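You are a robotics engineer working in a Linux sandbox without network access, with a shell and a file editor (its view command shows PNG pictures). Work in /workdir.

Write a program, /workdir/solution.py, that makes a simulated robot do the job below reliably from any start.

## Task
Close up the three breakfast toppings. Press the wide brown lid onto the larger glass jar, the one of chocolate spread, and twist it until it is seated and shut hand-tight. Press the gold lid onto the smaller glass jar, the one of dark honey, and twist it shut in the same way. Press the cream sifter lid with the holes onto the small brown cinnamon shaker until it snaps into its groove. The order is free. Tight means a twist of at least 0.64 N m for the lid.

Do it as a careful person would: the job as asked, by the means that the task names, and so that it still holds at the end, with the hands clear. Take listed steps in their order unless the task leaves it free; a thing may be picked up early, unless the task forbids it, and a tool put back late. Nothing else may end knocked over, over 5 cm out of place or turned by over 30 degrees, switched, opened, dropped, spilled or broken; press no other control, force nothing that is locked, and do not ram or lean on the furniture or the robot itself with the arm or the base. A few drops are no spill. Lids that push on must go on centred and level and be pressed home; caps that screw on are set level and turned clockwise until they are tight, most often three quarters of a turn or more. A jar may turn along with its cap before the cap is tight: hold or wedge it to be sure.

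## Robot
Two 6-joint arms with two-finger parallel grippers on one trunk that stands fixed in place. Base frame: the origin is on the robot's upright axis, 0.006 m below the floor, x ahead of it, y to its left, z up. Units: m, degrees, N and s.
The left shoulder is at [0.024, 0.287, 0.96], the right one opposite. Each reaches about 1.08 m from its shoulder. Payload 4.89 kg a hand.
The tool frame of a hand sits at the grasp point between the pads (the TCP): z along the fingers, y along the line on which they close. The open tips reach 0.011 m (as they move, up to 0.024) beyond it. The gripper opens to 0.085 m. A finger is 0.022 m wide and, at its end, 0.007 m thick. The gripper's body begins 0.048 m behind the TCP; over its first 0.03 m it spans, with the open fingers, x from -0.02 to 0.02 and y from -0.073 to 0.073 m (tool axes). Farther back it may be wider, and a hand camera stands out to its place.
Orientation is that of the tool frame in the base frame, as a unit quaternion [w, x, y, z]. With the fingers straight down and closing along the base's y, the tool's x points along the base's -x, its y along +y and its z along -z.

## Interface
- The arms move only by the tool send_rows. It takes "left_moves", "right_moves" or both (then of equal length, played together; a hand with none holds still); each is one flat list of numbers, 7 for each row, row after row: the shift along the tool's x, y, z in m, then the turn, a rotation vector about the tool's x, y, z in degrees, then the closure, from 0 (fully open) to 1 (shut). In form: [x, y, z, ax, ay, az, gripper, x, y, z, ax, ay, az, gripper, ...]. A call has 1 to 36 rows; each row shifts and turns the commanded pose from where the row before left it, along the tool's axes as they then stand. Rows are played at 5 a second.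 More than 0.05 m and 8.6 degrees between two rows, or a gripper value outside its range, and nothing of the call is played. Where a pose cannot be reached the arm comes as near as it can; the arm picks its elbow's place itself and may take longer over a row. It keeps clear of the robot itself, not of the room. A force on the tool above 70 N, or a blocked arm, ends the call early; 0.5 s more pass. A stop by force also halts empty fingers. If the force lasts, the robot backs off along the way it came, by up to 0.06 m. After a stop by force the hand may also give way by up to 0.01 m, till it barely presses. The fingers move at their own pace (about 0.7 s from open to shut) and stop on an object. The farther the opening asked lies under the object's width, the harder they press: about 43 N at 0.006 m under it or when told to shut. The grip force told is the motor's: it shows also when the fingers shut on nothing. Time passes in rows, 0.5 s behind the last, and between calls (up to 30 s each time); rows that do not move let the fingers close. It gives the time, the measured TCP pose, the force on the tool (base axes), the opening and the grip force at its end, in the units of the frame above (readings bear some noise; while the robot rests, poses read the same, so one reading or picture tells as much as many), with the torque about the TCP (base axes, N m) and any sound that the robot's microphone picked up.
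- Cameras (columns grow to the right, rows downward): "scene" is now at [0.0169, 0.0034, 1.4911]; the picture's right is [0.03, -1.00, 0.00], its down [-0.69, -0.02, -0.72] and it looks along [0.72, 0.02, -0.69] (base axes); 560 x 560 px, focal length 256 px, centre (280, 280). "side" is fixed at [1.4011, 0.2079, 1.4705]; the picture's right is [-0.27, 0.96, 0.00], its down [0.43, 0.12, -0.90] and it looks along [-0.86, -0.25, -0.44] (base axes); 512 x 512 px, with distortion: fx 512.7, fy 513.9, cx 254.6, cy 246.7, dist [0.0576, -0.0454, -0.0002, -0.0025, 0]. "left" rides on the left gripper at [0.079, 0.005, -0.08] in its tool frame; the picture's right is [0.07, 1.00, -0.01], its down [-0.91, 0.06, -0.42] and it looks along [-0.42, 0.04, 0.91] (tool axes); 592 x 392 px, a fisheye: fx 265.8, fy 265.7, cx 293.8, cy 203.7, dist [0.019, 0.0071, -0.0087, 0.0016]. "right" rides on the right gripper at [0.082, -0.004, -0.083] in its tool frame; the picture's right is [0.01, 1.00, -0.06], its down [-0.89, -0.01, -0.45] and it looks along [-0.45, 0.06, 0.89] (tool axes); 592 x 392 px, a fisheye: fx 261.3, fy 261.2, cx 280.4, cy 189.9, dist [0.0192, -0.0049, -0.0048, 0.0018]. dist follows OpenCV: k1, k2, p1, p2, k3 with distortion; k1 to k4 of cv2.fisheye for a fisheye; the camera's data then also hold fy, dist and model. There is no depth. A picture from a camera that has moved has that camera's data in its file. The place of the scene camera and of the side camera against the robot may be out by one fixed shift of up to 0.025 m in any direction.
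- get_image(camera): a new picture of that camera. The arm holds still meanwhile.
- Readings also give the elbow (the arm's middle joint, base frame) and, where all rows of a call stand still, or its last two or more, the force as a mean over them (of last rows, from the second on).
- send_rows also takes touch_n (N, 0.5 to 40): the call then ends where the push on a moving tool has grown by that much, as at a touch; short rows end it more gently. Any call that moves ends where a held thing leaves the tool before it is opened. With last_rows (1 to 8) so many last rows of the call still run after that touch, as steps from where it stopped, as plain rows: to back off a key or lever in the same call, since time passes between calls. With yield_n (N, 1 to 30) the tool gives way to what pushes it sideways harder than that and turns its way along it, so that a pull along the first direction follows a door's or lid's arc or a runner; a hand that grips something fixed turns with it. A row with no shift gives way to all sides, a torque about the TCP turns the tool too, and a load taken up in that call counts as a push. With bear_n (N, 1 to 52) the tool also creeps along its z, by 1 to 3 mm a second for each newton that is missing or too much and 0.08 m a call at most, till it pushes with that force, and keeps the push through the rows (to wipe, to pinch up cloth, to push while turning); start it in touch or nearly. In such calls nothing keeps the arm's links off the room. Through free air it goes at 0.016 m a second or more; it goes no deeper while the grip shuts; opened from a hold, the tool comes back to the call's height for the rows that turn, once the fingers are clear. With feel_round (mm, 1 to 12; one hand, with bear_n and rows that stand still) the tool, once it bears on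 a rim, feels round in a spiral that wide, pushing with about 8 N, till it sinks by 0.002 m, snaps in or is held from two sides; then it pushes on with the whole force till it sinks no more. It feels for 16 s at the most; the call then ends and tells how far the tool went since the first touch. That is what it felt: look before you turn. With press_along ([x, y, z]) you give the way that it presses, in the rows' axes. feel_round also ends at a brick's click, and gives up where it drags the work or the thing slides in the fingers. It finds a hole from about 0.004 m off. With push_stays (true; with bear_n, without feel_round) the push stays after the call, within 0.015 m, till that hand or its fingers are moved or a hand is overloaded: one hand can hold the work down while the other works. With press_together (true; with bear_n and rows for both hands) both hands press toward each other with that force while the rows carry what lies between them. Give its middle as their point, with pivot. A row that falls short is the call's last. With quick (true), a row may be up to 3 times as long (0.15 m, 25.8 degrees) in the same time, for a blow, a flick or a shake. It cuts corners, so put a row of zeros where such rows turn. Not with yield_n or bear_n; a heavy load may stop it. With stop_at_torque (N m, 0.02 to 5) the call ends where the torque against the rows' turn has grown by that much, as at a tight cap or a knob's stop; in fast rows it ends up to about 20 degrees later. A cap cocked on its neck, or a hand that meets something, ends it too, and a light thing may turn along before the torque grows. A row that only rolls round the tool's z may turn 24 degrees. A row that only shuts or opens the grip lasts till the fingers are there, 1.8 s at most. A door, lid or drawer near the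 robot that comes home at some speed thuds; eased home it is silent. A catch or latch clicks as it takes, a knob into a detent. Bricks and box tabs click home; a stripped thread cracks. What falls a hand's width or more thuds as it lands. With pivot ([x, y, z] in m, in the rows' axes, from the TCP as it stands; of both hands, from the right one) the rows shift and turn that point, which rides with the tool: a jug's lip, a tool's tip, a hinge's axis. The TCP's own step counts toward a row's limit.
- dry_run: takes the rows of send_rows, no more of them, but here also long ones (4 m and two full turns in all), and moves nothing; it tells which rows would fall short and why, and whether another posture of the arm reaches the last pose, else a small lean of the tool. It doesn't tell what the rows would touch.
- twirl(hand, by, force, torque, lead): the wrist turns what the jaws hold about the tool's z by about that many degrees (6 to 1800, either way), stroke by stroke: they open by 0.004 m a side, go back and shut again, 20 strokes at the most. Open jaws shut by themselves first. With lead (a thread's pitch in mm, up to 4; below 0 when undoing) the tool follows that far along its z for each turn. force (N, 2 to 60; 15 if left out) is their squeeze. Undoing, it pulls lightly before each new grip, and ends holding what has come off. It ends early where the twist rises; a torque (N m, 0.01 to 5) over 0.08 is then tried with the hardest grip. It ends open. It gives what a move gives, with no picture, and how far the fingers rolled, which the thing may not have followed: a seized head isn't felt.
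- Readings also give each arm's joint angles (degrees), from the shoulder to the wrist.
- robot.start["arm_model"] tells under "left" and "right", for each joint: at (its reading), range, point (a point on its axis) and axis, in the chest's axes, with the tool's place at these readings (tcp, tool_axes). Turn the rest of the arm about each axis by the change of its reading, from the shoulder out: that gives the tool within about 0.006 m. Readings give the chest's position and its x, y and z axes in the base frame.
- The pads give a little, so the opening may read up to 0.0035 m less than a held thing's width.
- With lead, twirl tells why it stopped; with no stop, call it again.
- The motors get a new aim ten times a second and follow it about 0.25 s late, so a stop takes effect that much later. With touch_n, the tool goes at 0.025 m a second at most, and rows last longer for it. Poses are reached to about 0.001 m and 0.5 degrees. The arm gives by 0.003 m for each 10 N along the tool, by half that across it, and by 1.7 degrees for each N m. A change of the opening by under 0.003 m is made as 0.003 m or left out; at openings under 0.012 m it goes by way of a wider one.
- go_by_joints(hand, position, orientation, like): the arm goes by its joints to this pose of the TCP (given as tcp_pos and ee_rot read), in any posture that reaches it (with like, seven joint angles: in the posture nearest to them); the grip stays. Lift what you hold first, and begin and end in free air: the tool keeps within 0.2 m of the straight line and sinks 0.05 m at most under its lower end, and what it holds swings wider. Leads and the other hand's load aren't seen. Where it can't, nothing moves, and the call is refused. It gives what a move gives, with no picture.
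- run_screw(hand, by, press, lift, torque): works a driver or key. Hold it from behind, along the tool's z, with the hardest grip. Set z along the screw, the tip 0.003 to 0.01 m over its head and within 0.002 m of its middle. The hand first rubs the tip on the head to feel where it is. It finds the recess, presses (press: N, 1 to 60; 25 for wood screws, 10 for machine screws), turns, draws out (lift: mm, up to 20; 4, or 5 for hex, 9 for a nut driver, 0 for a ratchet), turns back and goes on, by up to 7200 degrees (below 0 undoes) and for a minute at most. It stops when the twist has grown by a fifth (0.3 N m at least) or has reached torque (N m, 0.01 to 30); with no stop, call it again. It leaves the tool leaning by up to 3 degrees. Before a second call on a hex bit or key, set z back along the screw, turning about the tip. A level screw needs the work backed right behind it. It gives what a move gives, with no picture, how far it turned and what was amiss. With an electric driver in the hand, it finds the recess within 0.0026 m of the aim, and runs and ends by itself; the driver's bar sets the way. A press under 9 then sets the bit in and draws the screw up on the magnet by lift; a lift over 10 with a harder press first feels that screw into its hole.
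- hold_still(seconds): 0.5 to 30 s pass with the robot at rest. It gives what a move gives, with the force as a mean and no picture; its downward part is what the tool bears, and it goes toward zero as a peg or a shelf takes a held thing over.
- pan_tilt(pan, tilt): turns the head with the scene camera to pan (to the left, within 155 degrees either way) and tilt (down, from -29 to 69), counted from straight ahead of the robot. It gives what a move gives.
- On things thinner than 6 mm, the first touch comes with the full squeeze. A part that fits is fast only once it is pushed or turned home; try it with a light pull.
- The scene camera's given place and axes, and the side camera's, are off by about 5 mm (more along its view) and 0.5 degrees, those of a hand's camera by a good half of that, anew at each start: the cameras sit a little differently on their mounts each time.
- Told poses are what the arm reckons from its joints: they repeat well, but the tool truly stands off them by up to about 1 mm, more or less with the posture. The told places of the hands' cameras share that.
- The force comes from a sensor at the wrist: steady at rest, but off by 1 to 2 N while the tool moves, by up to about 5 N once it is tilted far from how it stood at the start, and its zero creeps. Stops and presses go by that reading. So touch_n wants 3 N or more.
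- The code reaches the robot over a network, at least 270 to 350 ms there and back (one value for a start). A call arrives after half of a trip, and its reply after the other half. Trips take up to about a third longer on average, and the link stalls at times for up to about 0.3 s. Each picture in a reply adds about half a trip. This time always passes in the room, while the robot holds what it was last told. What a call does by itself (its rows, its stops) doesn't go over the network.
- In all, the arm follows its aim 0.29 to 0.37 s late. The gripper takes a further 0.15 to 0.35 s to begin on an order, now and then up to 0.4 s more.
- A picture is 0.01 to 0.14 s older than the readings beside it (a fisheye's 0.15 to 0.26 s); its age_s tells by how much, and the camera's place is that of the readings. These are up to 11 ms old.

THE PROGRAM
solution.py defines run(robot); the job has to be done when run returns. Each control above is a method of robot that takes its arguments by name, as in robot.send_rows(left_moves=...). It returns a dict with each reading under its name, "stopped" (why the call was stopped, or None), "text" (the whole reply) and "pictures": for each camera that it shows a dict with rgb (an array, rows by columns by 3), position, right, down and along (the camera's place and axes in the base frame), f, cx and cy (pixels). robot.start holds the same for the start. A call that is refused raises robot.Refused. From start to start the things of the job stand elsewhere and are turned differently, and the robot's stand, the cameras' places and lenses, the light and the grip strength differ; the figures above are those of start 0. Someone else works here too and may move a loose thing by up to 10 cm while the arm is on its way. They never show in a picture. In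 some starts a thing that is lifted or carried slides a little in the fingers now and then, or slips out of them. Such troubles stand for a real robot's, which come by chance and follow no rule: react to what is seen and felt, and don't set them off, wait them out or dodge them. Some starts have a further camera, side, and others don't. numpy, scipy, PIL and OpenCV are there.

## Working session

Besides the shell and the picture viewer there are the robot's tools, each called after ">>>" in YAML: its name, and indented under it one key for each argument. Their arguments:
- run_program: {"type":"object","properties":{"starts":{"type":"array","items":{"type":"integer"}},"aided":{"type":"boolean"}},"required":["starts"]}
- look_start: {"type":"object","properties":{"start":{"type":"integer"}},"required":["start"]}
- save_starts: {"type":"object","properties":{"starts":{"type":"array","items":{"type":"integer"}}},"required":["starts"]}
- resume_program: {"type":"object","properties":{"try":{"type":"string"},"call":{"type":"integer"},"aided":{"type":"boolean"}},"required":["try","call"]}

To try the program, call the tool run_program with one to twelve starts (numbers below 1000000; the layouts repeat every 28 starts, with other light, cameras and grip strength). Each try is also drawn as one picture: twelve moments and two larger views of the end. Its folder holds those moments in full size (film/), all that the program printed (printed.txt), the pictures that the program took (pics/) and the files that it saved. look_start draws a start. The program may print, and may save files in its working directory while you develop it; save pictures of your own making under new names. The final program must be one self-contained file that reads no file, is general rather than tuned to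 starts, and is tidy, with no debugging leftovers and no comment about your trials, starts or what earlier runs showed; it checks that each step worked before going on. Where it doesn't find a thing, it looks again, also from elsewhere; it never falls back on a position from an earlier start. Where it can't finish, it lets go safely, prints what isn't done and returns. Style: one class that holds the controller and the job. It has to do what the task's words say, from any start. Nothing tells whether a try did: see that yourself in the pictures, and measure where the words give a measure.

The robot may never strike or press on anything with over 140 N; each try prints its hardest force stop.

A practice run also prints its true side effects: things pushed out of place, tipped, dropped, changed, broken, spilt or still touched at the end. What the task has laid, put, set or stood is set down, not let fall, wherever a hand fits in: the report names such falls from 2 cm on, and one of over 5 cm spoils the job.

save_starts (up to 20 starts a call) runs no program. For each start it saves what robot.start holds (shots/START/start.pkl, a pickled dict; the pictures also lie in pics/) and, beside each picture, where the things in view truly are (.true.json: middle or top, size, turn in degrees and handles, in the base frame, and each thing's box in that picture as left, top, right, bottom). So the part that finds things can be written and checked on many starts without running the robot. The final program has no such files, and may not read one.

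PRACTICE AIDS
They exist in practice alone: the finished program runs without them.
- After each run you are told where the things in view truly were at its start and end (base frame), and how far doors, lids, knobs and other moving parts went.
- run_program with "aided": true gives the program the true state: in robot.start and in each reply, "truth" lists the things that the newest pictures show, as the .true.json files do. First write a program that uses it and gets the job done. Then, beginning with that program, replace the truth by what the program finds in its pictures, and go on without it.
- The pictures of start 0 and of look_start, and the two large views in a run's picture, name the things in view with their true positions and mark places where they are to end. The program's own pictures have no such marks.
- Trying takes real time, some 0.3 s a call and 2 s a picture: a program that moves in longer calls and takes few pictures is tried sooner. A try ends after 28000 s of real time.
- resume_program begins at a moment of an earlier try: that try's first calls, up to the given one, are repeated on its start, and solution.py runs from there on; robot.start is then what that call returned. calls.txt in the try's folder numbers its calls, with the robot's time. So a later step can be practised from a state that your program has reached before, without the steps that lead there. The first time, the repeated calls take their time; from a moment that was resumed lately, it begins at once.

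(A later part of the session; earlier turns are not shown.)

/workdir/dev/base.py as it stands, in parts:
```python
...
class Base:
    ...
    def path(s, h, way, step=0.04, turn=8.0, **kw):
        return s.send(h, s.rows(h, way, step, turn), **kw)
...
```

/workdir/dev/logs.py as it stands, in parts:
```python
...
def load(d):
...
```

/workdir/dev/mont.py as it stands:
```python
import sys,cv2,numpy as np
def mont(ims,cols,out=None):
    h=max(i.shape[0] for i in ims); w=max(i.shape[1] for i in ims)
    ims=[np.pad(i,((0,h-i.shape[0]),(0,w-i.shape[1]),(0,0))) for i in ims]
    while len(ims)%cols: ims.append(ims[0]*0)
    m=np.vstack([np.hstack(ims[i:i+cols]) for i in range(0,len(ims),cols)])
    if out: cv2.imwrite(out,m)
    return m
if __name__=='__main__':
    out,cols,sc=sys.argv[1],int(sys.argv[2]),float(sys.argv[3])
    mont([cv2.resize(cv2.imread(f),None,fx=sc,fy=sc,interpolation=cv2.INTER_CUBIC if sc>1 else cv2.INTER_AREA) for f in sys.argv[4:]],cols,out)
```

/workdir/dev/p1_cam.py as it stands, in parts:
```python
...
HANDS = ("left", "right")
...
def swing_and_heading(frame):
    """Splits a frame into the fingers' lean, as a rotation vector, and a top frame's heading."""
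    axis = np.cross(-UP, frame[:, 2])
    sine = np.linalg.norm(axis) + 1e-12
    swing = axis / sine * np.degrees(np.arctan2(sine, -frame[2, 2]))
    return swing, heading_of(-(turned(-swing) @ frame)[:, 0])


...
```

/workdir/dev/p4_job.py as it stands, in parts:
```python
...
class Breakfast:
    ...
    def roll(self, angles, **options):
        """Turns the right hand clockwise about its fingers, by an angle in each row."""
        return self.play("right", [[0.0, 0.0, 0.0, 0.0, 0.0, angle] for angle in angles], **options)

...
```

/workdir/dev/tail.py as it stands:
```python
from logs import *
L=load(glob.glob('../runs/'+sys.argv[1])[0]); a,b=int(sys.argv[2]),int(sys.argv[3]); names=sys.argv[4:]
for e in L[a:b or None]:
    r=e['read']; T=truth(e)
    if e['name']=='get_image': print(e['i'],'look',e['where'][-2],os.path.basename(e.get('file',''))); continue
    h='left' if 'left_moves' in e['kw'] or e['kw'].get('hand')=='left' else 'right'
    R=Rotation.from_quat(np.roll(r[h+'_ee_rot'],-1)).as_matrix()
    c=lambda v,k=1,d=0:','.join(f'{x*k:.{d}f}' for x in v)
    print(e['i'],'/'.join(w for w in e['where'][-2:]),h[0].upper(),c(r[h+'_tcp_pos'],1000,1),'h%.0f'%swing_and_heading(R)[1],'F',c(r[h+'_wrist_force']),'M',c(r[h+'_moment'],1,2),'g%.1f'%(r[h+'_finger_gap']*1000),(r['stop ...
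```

>>> run_program:
  starts: [52,51,18,19,41,49]

```text
start 52: the program ran to its end; ended at 833 s after 356 calls; force stops 0; side effects: choc spread was pushed out of place; picture: runs/024_start52/film.png
truly, at the start (base frame, m): cinnamon shaker middle [0.507, 0.218, 0.937], turned 18.0 degrees; choc spread jar middle [0.791, -0.104, 0.969], turned -19.0 degrees; honey jar middle [0.92, 0.169, 0.962], turned 63.0 degrees; sifter lid middle [0.476, 0.365, 0.922], turned 3.0 degrees; half-cup measure middle [0.622, 0.302, 0.93], turned -151.0 degrees; glass measuring jug middle [0.473, 0.487, 0.961], turned 63.0 degrees; eggshell middle [0.606, 0.405, 0.927], turned 26.0 degrees; breakfast bowl middle [0.552, 0.084, 0.948], turned 7.0 degrees; quarter-cup measure middle [0.636, 0.192, 0.926], turned 177.0 degrees; small plastic cup middle [0.733, 0.256, 0.932], turned 22.0 degrees; eggshell middle [0.645, 0.514, 0.935], turned -41.0 degrees; blue-rimmed ramekin middle [0.767, 0.382, 0.945], turned 66.0 degrees; spoon middle [0.639, -0.049, 0.922], turned 53.0 degrees; lid middle [0.676, -0.147, 0.924], turned 9.0 degrees; canister lid middle [0.758, 0.571, 1.049], turned 11.0 degrees
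truly, at the end (base frame, m): cinnamon shaker middle [0.507, 0.218, 0.937], turned 18.0 degrees; choc spread jar middle [0.801, -0.047, 0.969], turned -61.0 degrees; honey jar middle [0.886, 0.144, 0.962], turned 62.0 degrees; glass measuring jug middle [0.473, 0.487, 0.961], turned 63.0 degrees; eggshell middle [0.606, 0.405, 0.927], turned 26.0 degrees; half-cup measure middle [0.622, 0.302, 0.93], turned -151.0 degrees; sifter lid middle [0.507, 0.218, 0.964], turned 3.0 degrees; eggshell middle [0.645, 0.514, 0.935], turned -41.0 degrees; canister lid middle [0.758, 0.571, 1.049], turned 11.0 degrees; kitchen scale middle [0.678, -0.693, 0.923], turned -84.0 degrees; kitchen scale tare button middle [0.598, -0.757, 0.933], slid to -0.0 (shut 0.0, open 0.002); blue-rimmed ramekin middle [0.767, 0.382, 0.945], turned 66.0 degrees; small plastic cup middle [0.733, 0.256, 0.932], turned 22.0 degrees; quarter-cup measure middle [0.636, 0.192, 0.926], turned 177.0 degrees; oats canister middle [0.758, 0.571, 0.973], turned 11.0 degrees; breakfast bowl middle [0.552, 0.084, 0.948], turned 7.0 degrees
truly, parts that move: kitchen scale tare button slides from 0 (shut) to 2 (open) mm: -0 at the start, -0 to -0 on the way, -0 at the end; pantry cupboard drawer slides from 0 (shut) to 445 (open) mm: 0 at the start, 0 to 0 on the way, 0 at the end; top utensil unit drawer slides from 0 (shut) to 445 (open) mm: 0 at the start, 0 to 0 on the way, 0 at the end
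|picked sif 130 0.71 |d -0.1 tt|f 25.0 |end 3.8 |picked bro 150 0.45 |d 13.4 |pressed 13.6 |275:1.19 |carry l hon 38 |picked gol 30 0.76 |d 7.5 |pressed 7.5 |274:1.26 |carry r hon 70 |carry r hon 2 Setback: the way back is barred for the honey jar.
Setback: the way back is barred for the honey jar.
Setback: the way back is barred for the honey jar.
Setback: the way back is barred for the honey jar.
Setback: the way back is barred for the honey jar.
Setback: the way back is barred for the honey jar.
Not done: the honey jar is not back in its place.

start 51: the program ran to its end; ended at 710 s after 304 calls; force stops 0; side effects: none; picture: runs/024_start51/film.png
truly, at the start (base frame, m): cinnamon shaker middle [0.537, 0.225, 0.94], turned -56.0 degrees; choc spread jar middle [0.797, -0.117, 0.972], turned 85.0 degrees; honey jar middle [0.946, 0.183, 0.965], turned -19.0 degrees; sifter lid middle [0.533, 0.374, 0.925], turned 4.0 degrees; glass measuring jug middle [0.565, 0.489, 0.964], turned 54.0 degrees; eggshell middle [0.624, 0.4, 0.93], turned 43.0 degrees; breakfast bowl middle [0.553, 0.094, 0.951], turned 33.0 degrees; half-cup measure middle [0.673, 0.299, 0.933], turned -155.0 degrees; eggshell middle [0.683, 0.442, 0.938], turned 3.0 degrees; canister lid middle [0.718, 0.556, 1.052], turned -36.0 degrees; quarter-cup measure middle [0.718, 0.141, 0.929], turned 129.0 degrees; small plastic cup middle [0.779, 0.238, 0.935], turned -3.0 degrees
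truly, at the end (base frame, m): cinnamon shaker middle [0.536, 0.225, 0.94], turned -56.0 degrees; choc spread jar middle [0.796, -0.116, 0.972], turned 87.0 degrees; honey jar middle [0.927, 0.176, 0.965], turned -16.0 degrees; glass measuring jug middle [0.565, 0.489, 0.964], turned 54.0 degrees; canister lid middle [0.718, 0.556, 1.052], turned -36.0 degrees; eggshell middle [0.624, 0.4, 0.93], turned 43.0 degrees; sifter lid middle [0.536, 0.225, 0.967], turned 3.0 degrees; eggshell middle [0.683, 0.442, 0.938], turned 3.0 degrees; half-cup measure middle [0.673, 0.299, 0.933], turned -155.0 degrees; oats canister middle [0.718, 0.556, 0.976], turned -36.0 degrees; kitchen scale middle [0.686, -0.704, 0.926], turned -85.0 degrees; kitchen scale tare button middle [0.605, -0.766, 0.936], slid to -0.0 (shut 0.0, open 0.002); small plastic cup middle [0.779, 0.238, 0.935], turned -3.0 degrees; breakfast bowl middle [0.553, 0.094, 0.951], turned 33.0 degrees; blue-rimmed ramekin middle [0.86, 0.362, 0.948], turned 59.0 degrees; quarter-cup measure middle [0.718, 0.141, 0.929], turned 129.0 degrees
truly, parts that move: kitchen scale tare button slides from 0 (shut) to 2 (open) mm: -0 at the start, -0 to -0 on the way, -0 at the end; pantry cupboard drawer slides from 0 (shut) to 445 (open) mm: 0 at the start, 0 to 0 on the way, 0 at the end; top utensil unit drawer slides from 0 (shut) to 445 (open) mm: 0 at the start, 0 to 0 on the way, 0 at the end
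|picked sif 70 0.93 |d 0.1 tt|f 25.0 |end 3.8 |picked bro 170 0.63 |d 13.6 |pressed 13.4 |268:1.33 |carry l hon 36 |picked gol 30 0.78 |d 7.7 |pressed 7.7 |273:1.24 |carry r hon 68 |carry l hon 9

start 18: the program ran to its end; ended at 770 s after 321 calls; force stops 0; side effects: none; picture: runs/024_start18/film.png
truly, at the start (base frame, m): cinnamon shaker middle [0.477, 0.122, 0.94], turned -114.0 degrees; choc spread jar middle [0.824, -0.179, 0.972], turned 138.0 degrees; honey jar middle [0.732, -0.316, 0.965], turned -10.0 degrees; lid middle [0.5, -0.298, 0.927], turned -6.0 degrees; spoon middle [0.557, -0.194, 0.925], turned 6.0 degrees; lid middle [0.623, -0.421, 0.924], turned -11.0 degrees; breakfast bowl middle [0.483, -0.043, 0.95], turned -52.0 degrees; sifter lid middle [0.585, 0.161, 0.924], turned -3.0 degrees; quarter-cup measure middle [0.672, -0.045, 0.928], turned 128.0 degrees; eggshell middle [0.631, 0.24, 0.93], turned -13.0 degrees; glass measuring jug middle [0.553, 0.378, 0.964], turned 24.0 degrees
truly, at the end (base frame, m): cinnamon shaker middle [0.477, 0.122, 0.94], turned -114.0 degrees; choc spread jar middle [0.822, -0.179, 0.972], turned 139.0 degrees; honey jar middle [0.732, -0.316, 0.965], turned -10.0 degrees; glass measuring jug middle [0.553, 0.378, 0.964], turned 24.0 degrees; lid middle [0.623, -0.421, 0.924], turned -11.0 degrees; canister lid middle [0.776, 0.354, 1.051], turned 25.0 degrees; eggshell middle [0.684, 0.28, 0.938], turned -8.0 degrees; eggshell middle [0.631, 0.24, 0.93], turned -13.0 degrees; oats canister middle [0.776, 0.354, 0.976], turned 25.0 degrees; sifter lid middle [0.477, 0.122, 0.967], turned -2.0 degrees; spoon middle [0.557, -0.194, 0.925], turned 6.0 degrees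; apple middle [0.783, -0.726, 0.951], turned -24.0 degrees; half-cup measure middle [0.691, 0.144, 0.933], turned -150.0 degrees; kitchen scale middle [0.46, -0.845, 0.926], turned -97.0 degrees
truly, parts that move: top utensil unit drawer slides from 0 (shut) to 445 (open) mm: 0 at the start, 0 to 0 on the way, 0 at the end; pantry cupboard drawer slides from 0 (shut) to 445 (open) mm: 0 at the start, 0 to 0 on the way, 0 at the end
|picked sif 0 0.76 |d -0.2 t|f 25.0 |end 3.9 |carry r cho 19 |picked bro 150 0.66 |slid 5 8 |slid 11 16 Setback: the brown lid has turned in the fingers.
|picked bro 150 0.65 |slid 6 10 |slid 6 10 |d 13.7 |slid 6 9 |pressed 14.1 |269:1.20 |carry r hon 23 Setback: the fingers met the top of the honey jar.
|carry r hon 23 Setback: the fingers met the top of the honey jar.
|carry r hon 23 Setback: the fingers met the top of the honey jar.
|carry r hon 23 Setback: the fingers met the top of the honey jar.
|carry r hon 23 Setback: the fingers met the top of the honey jar.
|carry r hon 23 Setback: the fingers met the top of the honey jar.
|carry r cho 19 Not done: the honey jar is not shut.

start 19: the program ran to its end; ended at 641 s after 300 calls; force stops 0; side effects: none; picture: runs/024_start19/film.png
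truly, at the start (base frame, m): cinnamon shaker middle [0.468, 0.13, 0.925], turned -89.0 degrees; choc spread jar middle [0.682, -0.129, 0.957], turned 142.0 degrees; honey jar middle [0.797, -0.196, 0.95], turned 137.0 degrees; lid middle [0.558, -0.362, 0.912], turned -4.0 degrees; spoon middle [0.557, -0.182, 0.91], turned -30.0 degrees; lid middle [0.651, -0.354, 0.909], turned -8.0 degrees; breakfast bowl middle [0.49, -0.008, 0.935], turned -10.0 degrees; sifter lid middle [0.548, 0.241, 0.909], turned 2.0 degrees; glass measuring jug middle [0.536, 0.374, 0.949], turned -26.0 degrees; quarter-cup measure middle [0.664, 0.022, 0.913], turned 133.0 degrees
truly, at the end (base frame, m): cinnamon shaker middle [0.468, 0.131, 0.925], turned -89.0 degrees; choc spread jar middle [0.683, -0.13, 0.957], turned 146.0 degrees; honey jar middle [0.798, -0.194, 0.95], turned 137.0 degrees; glass measuring jug middle [0.536, 0.374, 0.949], turned -26.0 degrees; canister lid middle [0.784, 0.421, 1.036], turned -20.0 degrees; eggshell middle [0.646, 0.321, 0.923], turned -4.0 degrees; eggshell middle [0.632, 0.274, 0.914], turned 9.0 degrees; oats canister middle [0.784, 0.421, 0.961], turned -20.0 degrees; apple middle [0.772, -0.642, 0.935], turned 71.0 degrees; half-cup measure middle [0.669, 0.188, 0.918], turned -149.0 degrees; sifter lid middle [0.468, 0.131, 0.951], turned 2.0 degrees; kitchen scale middle [0.51, -0.817, 0.911], turned -92.0 degrees; spoon middle [0.557, -0.182, 0.91], turned -30.0 degrees; lid middle [0.683, -0.13, 1.005], turned 90.0 degrees; lid middle [0.798, -0.194, 0.994], turned 83.0 degrees; kitchen scale tare button middle [0.422, -0.869, 0.921], slid to -0.0 (shut 0.0, open 0.002)
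truly, parts that move: kitchen scale tare button slides from 0 (shut) to 2 (open) mm: -0 at the start, -0 to -0 on the way, -0 at the end; top utensil unit drawer slides from 0 (shut) to 445 (open) mm: 0 at the start, 0 to 0 on the way, 0 at the end; pantry cupboard drawer slides from 0 (shut) to 445 (open) mm: 0 at the start, 0 to 0 on the way, 0 at the end
|picked sif 40 0.93 |d 2.9 |f 25.0 |end 4.7 |carry r cho 7 |picked bro -40 0.71 |d 13.4 |pressed 13.4 |270:1.29 |carry r hon 44 |picked gol 30 0.77 |d 7.5 |pressed 7.5 |271:1.31 |carry r hon 33 |carry r cho 7

start 41: the program ran to its end; ended at 692 s after 315 calls; force stops 0; side effects: none; picture: runs/024_start41/film.png
truly, at the start (base frame, m): cinnamon shaker middle [0.512, 0.194, 0.937], turned 170.0 degrees; choc spread jar middle [0.843, -0.101, 0.969], turned 118.0 degrees; honey jar middle [0.886, 0.12, 0.962], turned -20.0 degrees; sifter lid middle [0.501, 0.34, 0.922], turned 3.0 degrees; spoon middle [0.554, -0.125, 0.922], turned -28.0 degrees; breakfast bowl middle [0.519, 0.047, 0.948], turned 5.0 degrees; eggshell middle [0.613, 0.351, 0.928], turned -25.0 degrees; lid middle [0.657, -0.273, 0.924], turned 2.0 degrees; glass measuring jug middle [0.564, 0.488, 0.961], turned -10.0 degrees; quarter-cup measure middle [0.675, 0.134, 0.926], turned 146.0 degrees; half-cup measure middle [0.692, 0.288, 0.93], turned -131.0 degrees
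truly, at the end (base frame, m): cinnamon shaker middle [0.511, 0.194, 0.937], turned 170.0 degrees; choc spread jar middle [0.844, -0.103, 0.969], turned 110.0 degrees; honey jar middle [0.887, 0.098, 0.962], turned -12.0 degrees; glass measuring jug middle [0.564, 0.488, 0.961], turned -10.0 degrees; canister lid middle [0.697, 0.559, 1.049], turned 44.0 degrees; eggshell middle [0.613, 0.351, 0.928], turned -25.0 degrees; eggshell middle [0.681, 0.436, 0.936], turned 29.0 degrees; sifter lid middle [0.511, 0.194, 0.964], turned -7.0 degrees; oats canister middle [0.697, 0.559, 0.973], turned 44.0 degrees; half-cup measure middle [0.692, 0.288, 0.93], turned -131.0 degrees; kitchen scale middle [0.615, -0.736, 0.923], turned -88.0 degrees; kitchen scale tare button middle [0.531, -0.794, 0.933], slid to -0.0 (shut 0.0, open 0.002); small plastic cup middle [0.751, 0.166, 0.932], turned 27.0 degrees; quarter-cup measure middle [0.675, 0.134, 0.926], turned 146.0 degrees; blue-rimmed ramekin middle [0.833, 0.233, 0.945], turned 40.0 degrees; spoon middle [0.554, -0.125, 0.922], turned -28.0 degrees
truly, parts that move: kitchen scale tare button slides from 0 (shut) to 2 (open) mm: -0 at the start, -0 to -0 on the way, -0 at the end; top utensil unit drawer slides from 0 (shut) to 445 (open) mm: 0 at the start, 0 to 0 on the way, 0 at the end; pantry cupboard drawer slides from 0 (shut) to 445 (open) mm: 0 at the start, 0 to 0 on the way, 0 at the end
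|picked sif 120 0.92 |d 0.4 ttt|f 25.0 |end 3.7 |carry r cho 4 |picked bro 170 0.62 |d 13.5 |pressed 13.4 |276:1.09 |carry r hon 26 Setback: the honey jar is no longer where it was.
|picked gol -50 0.78 |d 7.2 |pressed 7.2 |269:1.25 |carry r hon 25 |carry r cho 4

start 49: the program ran to its end; ended at 699 s after 321 calls; force stops 0; side effects: none; picture: runs/024_start49/film.png
truly, at the start (base frame, m): cinnamon shaker middle [0.528, 0.153, 0.932], turned 67.0 degrees; choc spread jar middle [0.78, -0.185, 0.964], turned -9.0 degrees; honey jar middle [0.894, -0.052, 0.957], turned -88.0 degrees; lid middle [0.587, -0.325, 0.919], turned -3.0 degrees; spoon middle [0.597, -0.149, 0.917], turned 24.0 degrees; lid middle [0.722, -0.369, 0.916], turned -2.0 degrees; breakfast bowl middle [0.586, -0.012, 0.943], turned -21.0 degrees; sifter lid middle [0.538, 0.248, 0.917], turned -6.0 degrees
truly, at the end (base frame, m): cinnamon shaker middle [0.528, 0.154, 0.932], turned 67.0 degrees; choc spread jar middle [0.781, -0.186, 0.964], turned -9.0 degrees; honey jar middle [0.894, -0.057, 0.957], turned -94.0 degrees; glass measuring jug middle [0.588, 0.44, 0.956], turned 25.0 degrees; eggshell middle [0.716, 0.357, 0.931], turned -6.0 degrees; half-cup measure middle [0.663, 0.222, 0.925], turned -132.0 degrees; sifter lid middle [0.528, 0.154, 0.959], turned -6.0 degrees; canister lid middle [0.853, 0.441, 1.044], turned -14.0 degrees; kitchen scale middle [0.537, -0.775, 0.918], turned -94.0 degrees; eggshell middle [0.756, 0.348, 0.922], turned -47.0 degrees; apple middle [0.842, -0.549, 0.941], turned 61.0 degrees; kitchen scale tare button middle [0.447, -0.823, 0.928], slid to -0.0 (shut 0.0, open 0.002); oats canister middle [0.853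, 0.441, 0.968], turned -14.0 degrees; lid middle [0.781, -0.186, 1.013], turned 86.0 degrees; spoon middle [0.597, -0.149, 0.917], turned 24.0 degrees
truly, parts that move: kitchen scale tare button slides from 0 (shut) to 2 (open) mm: -0 at the start, -0 to -0 on the way, -0 at the end; top utensil unit drawer slides from 0 (shut) to 445 (open) mm: 0 at the start, 0 to 0 on the way, 0 at the end; pantry cupboard drawer slides from 0 (shut) to 445 (open) mm: 0 at the start, 0 to 0 on the way, 0 at the end
|picked sif 60 0.85 |d 0.2 tt|f 25.0 |f 40.0 |end 4.2 |picked bro 160 0.62 |d 13.5 |pressed 13.6 |267:0.46 |271:1.30 |carry r cho 14 |carry r hon 20 |picked gol -70 0.78 |d 0.2 t|pressed 7.4 |269:1.21 |carry r hon 19 |carry r cho 14
```

```bash
cd /workdir/dev; cat > /tmp/t.py <<'E'
import sys; sys.path.insert(0,'/workdir/dev')
from logs import *
for r in ('024_start52','024_start18','024_start41'):
    L=load('../runs/'+r); last={}
    print(r)
    for e in L:
        if 'places' in e:
            for n in ('chocolate-spread jar','honey jar'):
                p=e['places'][n]
                if p is not None and (n not in last or np.linalg.norm(p-last[n])>.005): print(' ',e['i'],n[:4],np.round(p,3),e['where'][-5:-2]); last[n]=p
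    print([e['i'] for e in L if e['where'][-2:]==['carry_jar','feel']])
E
python /tmp/t.py
```

```text
024_start52
  36 choc [ 0.79 -0.1 ] ['find', 'close_look', 'look_down_on']
  39 hone [0.91 0.17] ['find', 'close_look', 'look_down_on']
  49 hone [0.919 0.169] ['find', 'close_look', 'look_down_on']
  171 choc [ 0.795 -0.1  ] ['find', 'close_look', 'look_down_on']
  185 hone [ 0.608 -0.188] ['bring_to_work', 'carry_jar', 'confirm']
  277 hone [0.889 0.134] ['put_back', 'carry_jar', 'confirm']
  283 choc [ 0.801 -0.046] ['find', 'close_look', 'look_down_on']
  296 hone [0.887 0.144] ['put_back', 'carry_jar', 'confirm']
[175, 182, 267, 274, 287, 293]
024_start18
  36 choc [ 0.825 -0.175] ['find', 'close_look', 'look_down_on']
  38 choc [ 0.824 -0.18 ] ['find', 'close_look', 'look_down_on']
  38 hone [ 0.735 -0.315] ['find', 'close_look', 'look_down_on']
  93 choc [ 0.644 -0.268] ['bring_to_work', 'carry_jar', 'confirm']
  318 choc [ 0.823 -0.18 ] ['put_back', 'carry_jar', 'confirm']
[84, 90, 219, 234, 249, 264, 279, 294, 309, 315]
024_start41
  36 choc [ 0.84 -0.1 ] ['find', 'close_look', 'look_down_on']
  38 hone [0.885 0.125] ['find', 'close_look', 'look_down_on']
  97 choc [ 0.811 -0.13 ] ['bring_to_work', 'carry_jar', 'confirm']
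  191 hone [ 0.706 -0.13 ] ['bring_to_work', 'carry_jar', 'confirm']
  196 hone [ 0.715 -0.131] ['find', 'close_look', 'look_down_on']
  295 hone [0.885 0.099] ['put_back', 'carry_jar', 'confirm']
  312 choc [ 0.843 -0.102] ['put_back', 'carry_jar', 'confirm']
[88, 94, 182, 188, 286, 292, 303, 309]
```

```bash
cd /workdir/dev; python tail.py 024_start52 264 278; echo; python tail.py 024_start18 216 221; echo; python tail.py 024_start41 179 192;  cat > /tmp/t.py <<'E'
import sys; sys.path.insert(0,'/workdir/dev')
from logs import *
ims=[]
for r,I in (('024_start52',(265,269,273)),('024_start18',(217,)),('024_start41',(180,184,187,191))):
    L=load('../runs/'+r)
    for i in I: ims.append(cv2.imread(L[i]['file']))
mont(ims,3,'/tmp/a.png')
L=load('../runs/024_start52')
for i in (271,272):
    e=L[i]; r=L[i-1]['last']; p=np.array(r['right_tcp_pos']); R=Rotation.from_quat(np.roll(r['right_ee_rot'],-1)).as_matrix()
    rows=np.reshape(e['kw']['right_moves'],(-1,7)); print(np.round(p+np.cumsum(rows[:,:3],0)@R.T,2)[::4,:2].tolist(), swing_and_heading(R))
E
python /tmp/t.py
```

```text
264 travel/move R 609.3,-187.3,1075.3 h175 F 2,0,2 M -0.04,0.34,-0.08 g85.1   
265 look look 308_right.png
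266 carry_jar/move R 610.2,-186.8,1045.5 h175 F 2,0,2 M 0.01,0.40,-0.01 g85.1   
267 carry_jar/feel R 610.7,-187.7,1020.7 h175 F 2,0,1 M -0.04,0.36,-0.06 g85.1   
268 shut/stay R 610.5,-187.7,1020.7 h175 F 2,0,2 M -0.05,0.40,-0.06 g58.5   
269 look look 312_right.png
270 carry_jar/move R 611.1,-187.0,1025.8 h175 F 2,1,-2 M -0.04,0.33,-0.09 g58.5   
271 carry_jar/move R 969.4,-196.3,1025.6 h175 F 2,0,-2 M -0.02,0.36,-0.07 g58.5   
272 carry_jar/move R 889.1,134.1,1027.5 h175 F 2,-0,-2 M 0.02,0.34,-0.02 g58.5   
273 look look 317_right.png
274 carry_jar/feel R 888.5,133.7,1020.8 h175 F 2,0,-0 M -0.03,0.39,-0.04 g58.5   
275 open/stay R 888.7,133.8,1019.8 h175 F 2,0,2 M -0.01,0.38,-0.03 g84.7   
276 rise/move R 889.0,133.8,1074.3 h175 F 2,0,2 M -0.03,0.36,-0.07 g84.7   
277 look look 321_right.png

216 travel/move R 732.5,-316.5,1077.6 h160 F -1,1,0 M -0.08,0.01,0.01 g84.8   
217 look look 258_right.png
218 carry_jar/move R 732.3,-316.5,1049.0 h160 F -1,0,0 M -0.01,-0.04,0.15 g84.8   
219 carry_jar/feel R 732.1,-316.5,1025.9 h160 F -1,1,1 M -0.02,0.08,0.03 g84.8 stopped in row 7 (right hand):  
220 open/stay R 732.1,-316.5,1026.1 h160 F -1,0,1 M -0.03,0.06,0.04 g84.8   

179 travel/move R 884.8,119.7,1074.2 h175 F -1,-1,1 M -0.05,-0.03,0.05 g84.6   
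180 look look 216_right.png
181 carry_jar/move R 885.2,120.8,1045.7 h175 F -2,-2,1 M 0.06,-0.09,0.16 g84.6   
182 carry_jar/feel R 885.1,120.8,982.9 h175 F -1,-2,1 M 0.07,-0.02,0.15 g84.6   
183 shut/stay R 885.1,120.8,983.1 h175 F -1,-2,2 M 0.08,0.09,0.14 g67.1   
184 look look 221_right.png
185 carry_jar/move R 884.8,120.6,989.0 h175 F -1,-2,-3 M 0.04,-0.02,0.12 g67.1   
186 carry_jar/move R 705.6,-130.1,990.0 h175 F -2,-1,4 M 0.10,-0.18,0.09 g68.3   
187 look look 224_right.png
188 carry_jar/feel R 705.6,-130.3,990.0 h175 F -1,-1,2 M 0.09,-0.13,0.08 g68.3 stopped in row 3 (right hand):  
189 open/stay R 706.5,-130.4,989.7 h175 F -1,-2,0 M 0.06,-0.07,0.14 g85.0   
190 rise/move R 706.6,-130.2,1073.2 h175 F -1,-2,0 M 0.06,-0.13,0.16 g85.0   
191 look look 229_right.png
[[0.62, -0.19], [0.66, -0.19], [0.7, -0.19], [0.74, -0.21], [0.78, -0.24], [0.82, -0.25], [0.86, -0.25], [0.9, -0.24], [0.94, -0.23]] (array([ -4.738 , -54.8758,   0.    ]), 175.08824812102708)
[[0.98, -0.19], [1.02, -0.15], [1.03, -0.11], [1.02, -0.07], [1.0, -0.03], [0.98, 0.01], [0.95, 0.05], [0.92, 0.09], [0.89, 0.13]] (array([ -4.738 , -54.8758,   0.    ]), 175.08824812102708)
```

View /tmp/a.png

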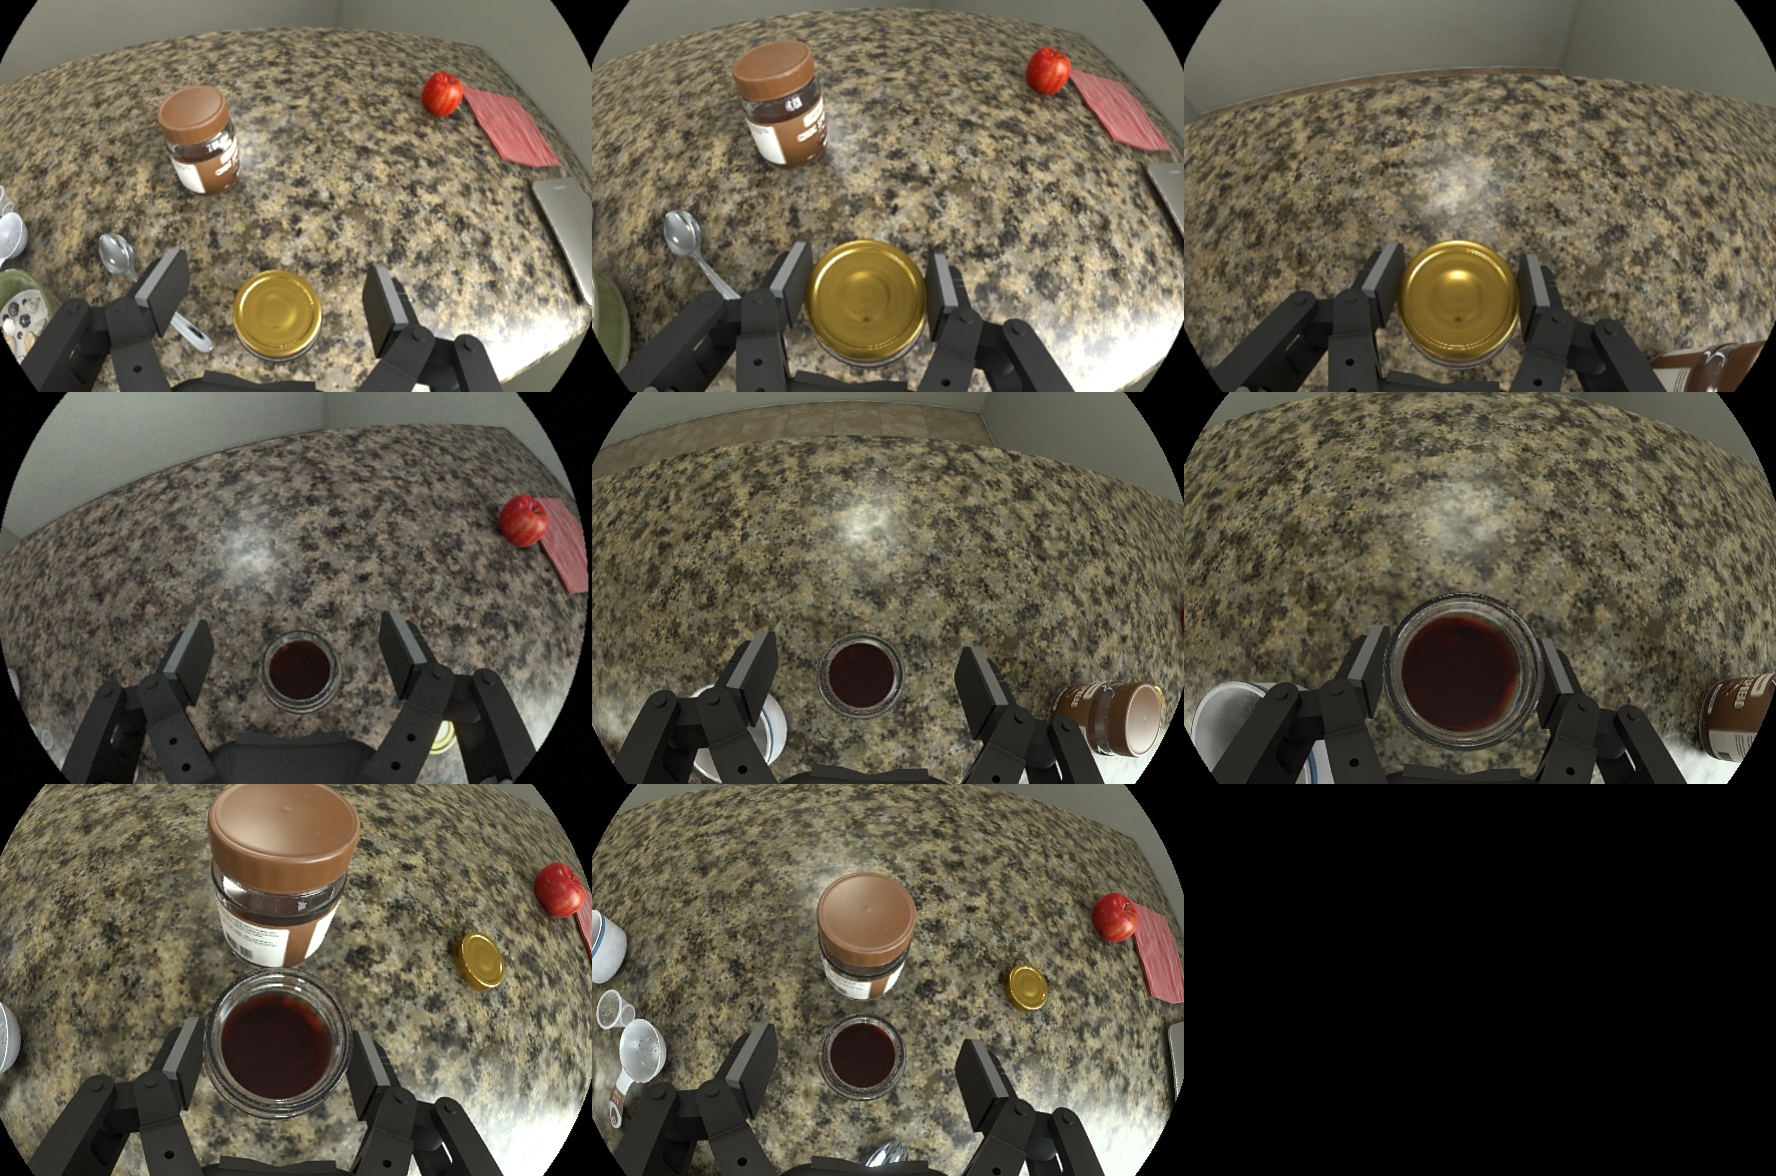

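```bash
cd /workdir/dev; python - <<'E'
from logs import *
L=load('../runs/024_start18')
for i in (216,218,219,234,249,264,279,294):
    r=L[i]['read']; R=Rotation.from_quat(np.roll(r['right_ee_rot'],-1)).as_matrix()
    print(i,r['right_tcp_pos'],np.linalg.norm(swing_and_heading(R)[0]).round(),r['right_joint angles'],r['right_wrist_force'],(r['stopped'] or '')[:110], r.get('heard',''))
for h in HANDS:
    m=L[0]['read']['arm_model'][h]; print(h,np.round(m['point'],3).tolist(),np.round(m['axis'],2).tolist(),m['at'],m['tcp'])
E
ls ../runs/024_start18/film; grep -n "^ *21[89]" ../runs/024_start18/calls.txt
```

```text
216 [0.7325, -0.3165, 1.0776] 55.0 [4.3, 16.4, 0.0, 109.7, 178.7, 109.7, -165.4] [-0.6, 0.8, 0.2]  
218 [0.7323, -0.3165, 1.049] 55.0 [4.4, 19.0, 0.0, 111.5, 183.0, 109.8, -165.4] [-1.3, 0.0, 0.3]  
219 [0.7321, -0.3165, 1.0259] 55.0 [4.3, 21.0, 0.0, 112.6, 185.9, 109.7, -165.3] [-0.6, 0.6, 1.1] stopped in row 7 (right hand): the force on the tool changed by as much as was asked; the commanded pose now l 
234 [0.7325, -0.3171, 1.0253] 55.0 [4.2, 21.0, 0.0, 112.5, 185.6, 109.3, -165.3] [-0.6, 0.4, 1.2] stopped in row 7 (right hand): the force on the tool changed by as much as was asked; the commanded pose now l 
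249 [0.7326, -0.3169, 1.0259] 55.0 [4.3, 21.2, 0.0, 112.5, 186.0, 109.8, -165.5] [-1.4, 0.9, 0.5] stopped in row 7 (right hand): the force on the tool changed by as much as was asked; the commanded pose now l 
264 [0.7319, -0.3166, 1.0254] 55.0 [4.3, 21.1, 0.0, 112.5, 185.6, 109.8, -165.5] [-0.4, 0.6, 1.2] stopped in row 7 (right hand): the force on the tool changed by as much as was asked; the commanded pose now l 
279 [0.7324, -0.317, 1.0255] 55.0 [4.1, 21.0, 0.0, 112.6, 185.7, 109.2, -165.3] [-1.2, 0.7, 0.6] stopped in row 7 (right hand): the force on the tool changed by as much as was asked; the commanded pose now l 
294 [0.7325, -0.3174, 1.026] 55.0 [4.2, 21.1, 0.0, 112.6, 186.1, 109.6, -165.5] [-1.5, 0.2, 0.6] stopped in row 7 (right hand): the force on the tool changed by as much as was asked; the commanded pose now l 
left [[0.06, 0.42, 0.0], [-0.004, 0.298, 0.0], [-0.004, 0.298, 0.0], [0.01, 0.438, 0.422], [0.343, 0.265, 0.536], [0.285, 0.152, 0.536], [0.373, 0.106, 0.436]] [[0.0, 0.0, -1.0], [0.46, 0.89, 0.0], [0.0, 0.0, 0.0], [0.46, 0.89, 0.0], [-0.46, -0.89, 0.0], [0.89, -0.46, 0.0], [-0.0, -0.0, 1.0]] [27.45, -7.08, 0.0, 80.17, 73.1, 90.03, 27.49] [0.3734, 0.1064, 0.2937]
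right [[0.06, -0.42, 0.0], [0.067, -0.282, 0.0], [0.067, -0.282, 0.0], [-0.022, -0.409, 0.417], [0.364, -0.428, 0.482], [0.37, -0.301, 0.482], [0.47, -0.306, 0.382]] [[0.0, 0.0, 1.0], [0.05, 1.0, 0.0], [0.0, 0.0, 0.0], [0.05, 1.0, 0.0], [-0.05, -1.0, 0.0], [-1.0, 0.05, -0.0], [0.0, -0.0, -1.0]] [-2.76, -11.25, 0.0, 91.67, 80.46, 90.01, -2.79] [0.4698, -0.3057, 0.2401]
00_0s.png
01_27s.png
02_69s.png
03_98s.png
04_125s.png
05_165s.png
06_238s.png
07_301s.png
08_375s.png
09_466s.png
10_653s.png
11_770s.png
218:218 507.4 s send_rows
219:219 509.6 s send_rows
```

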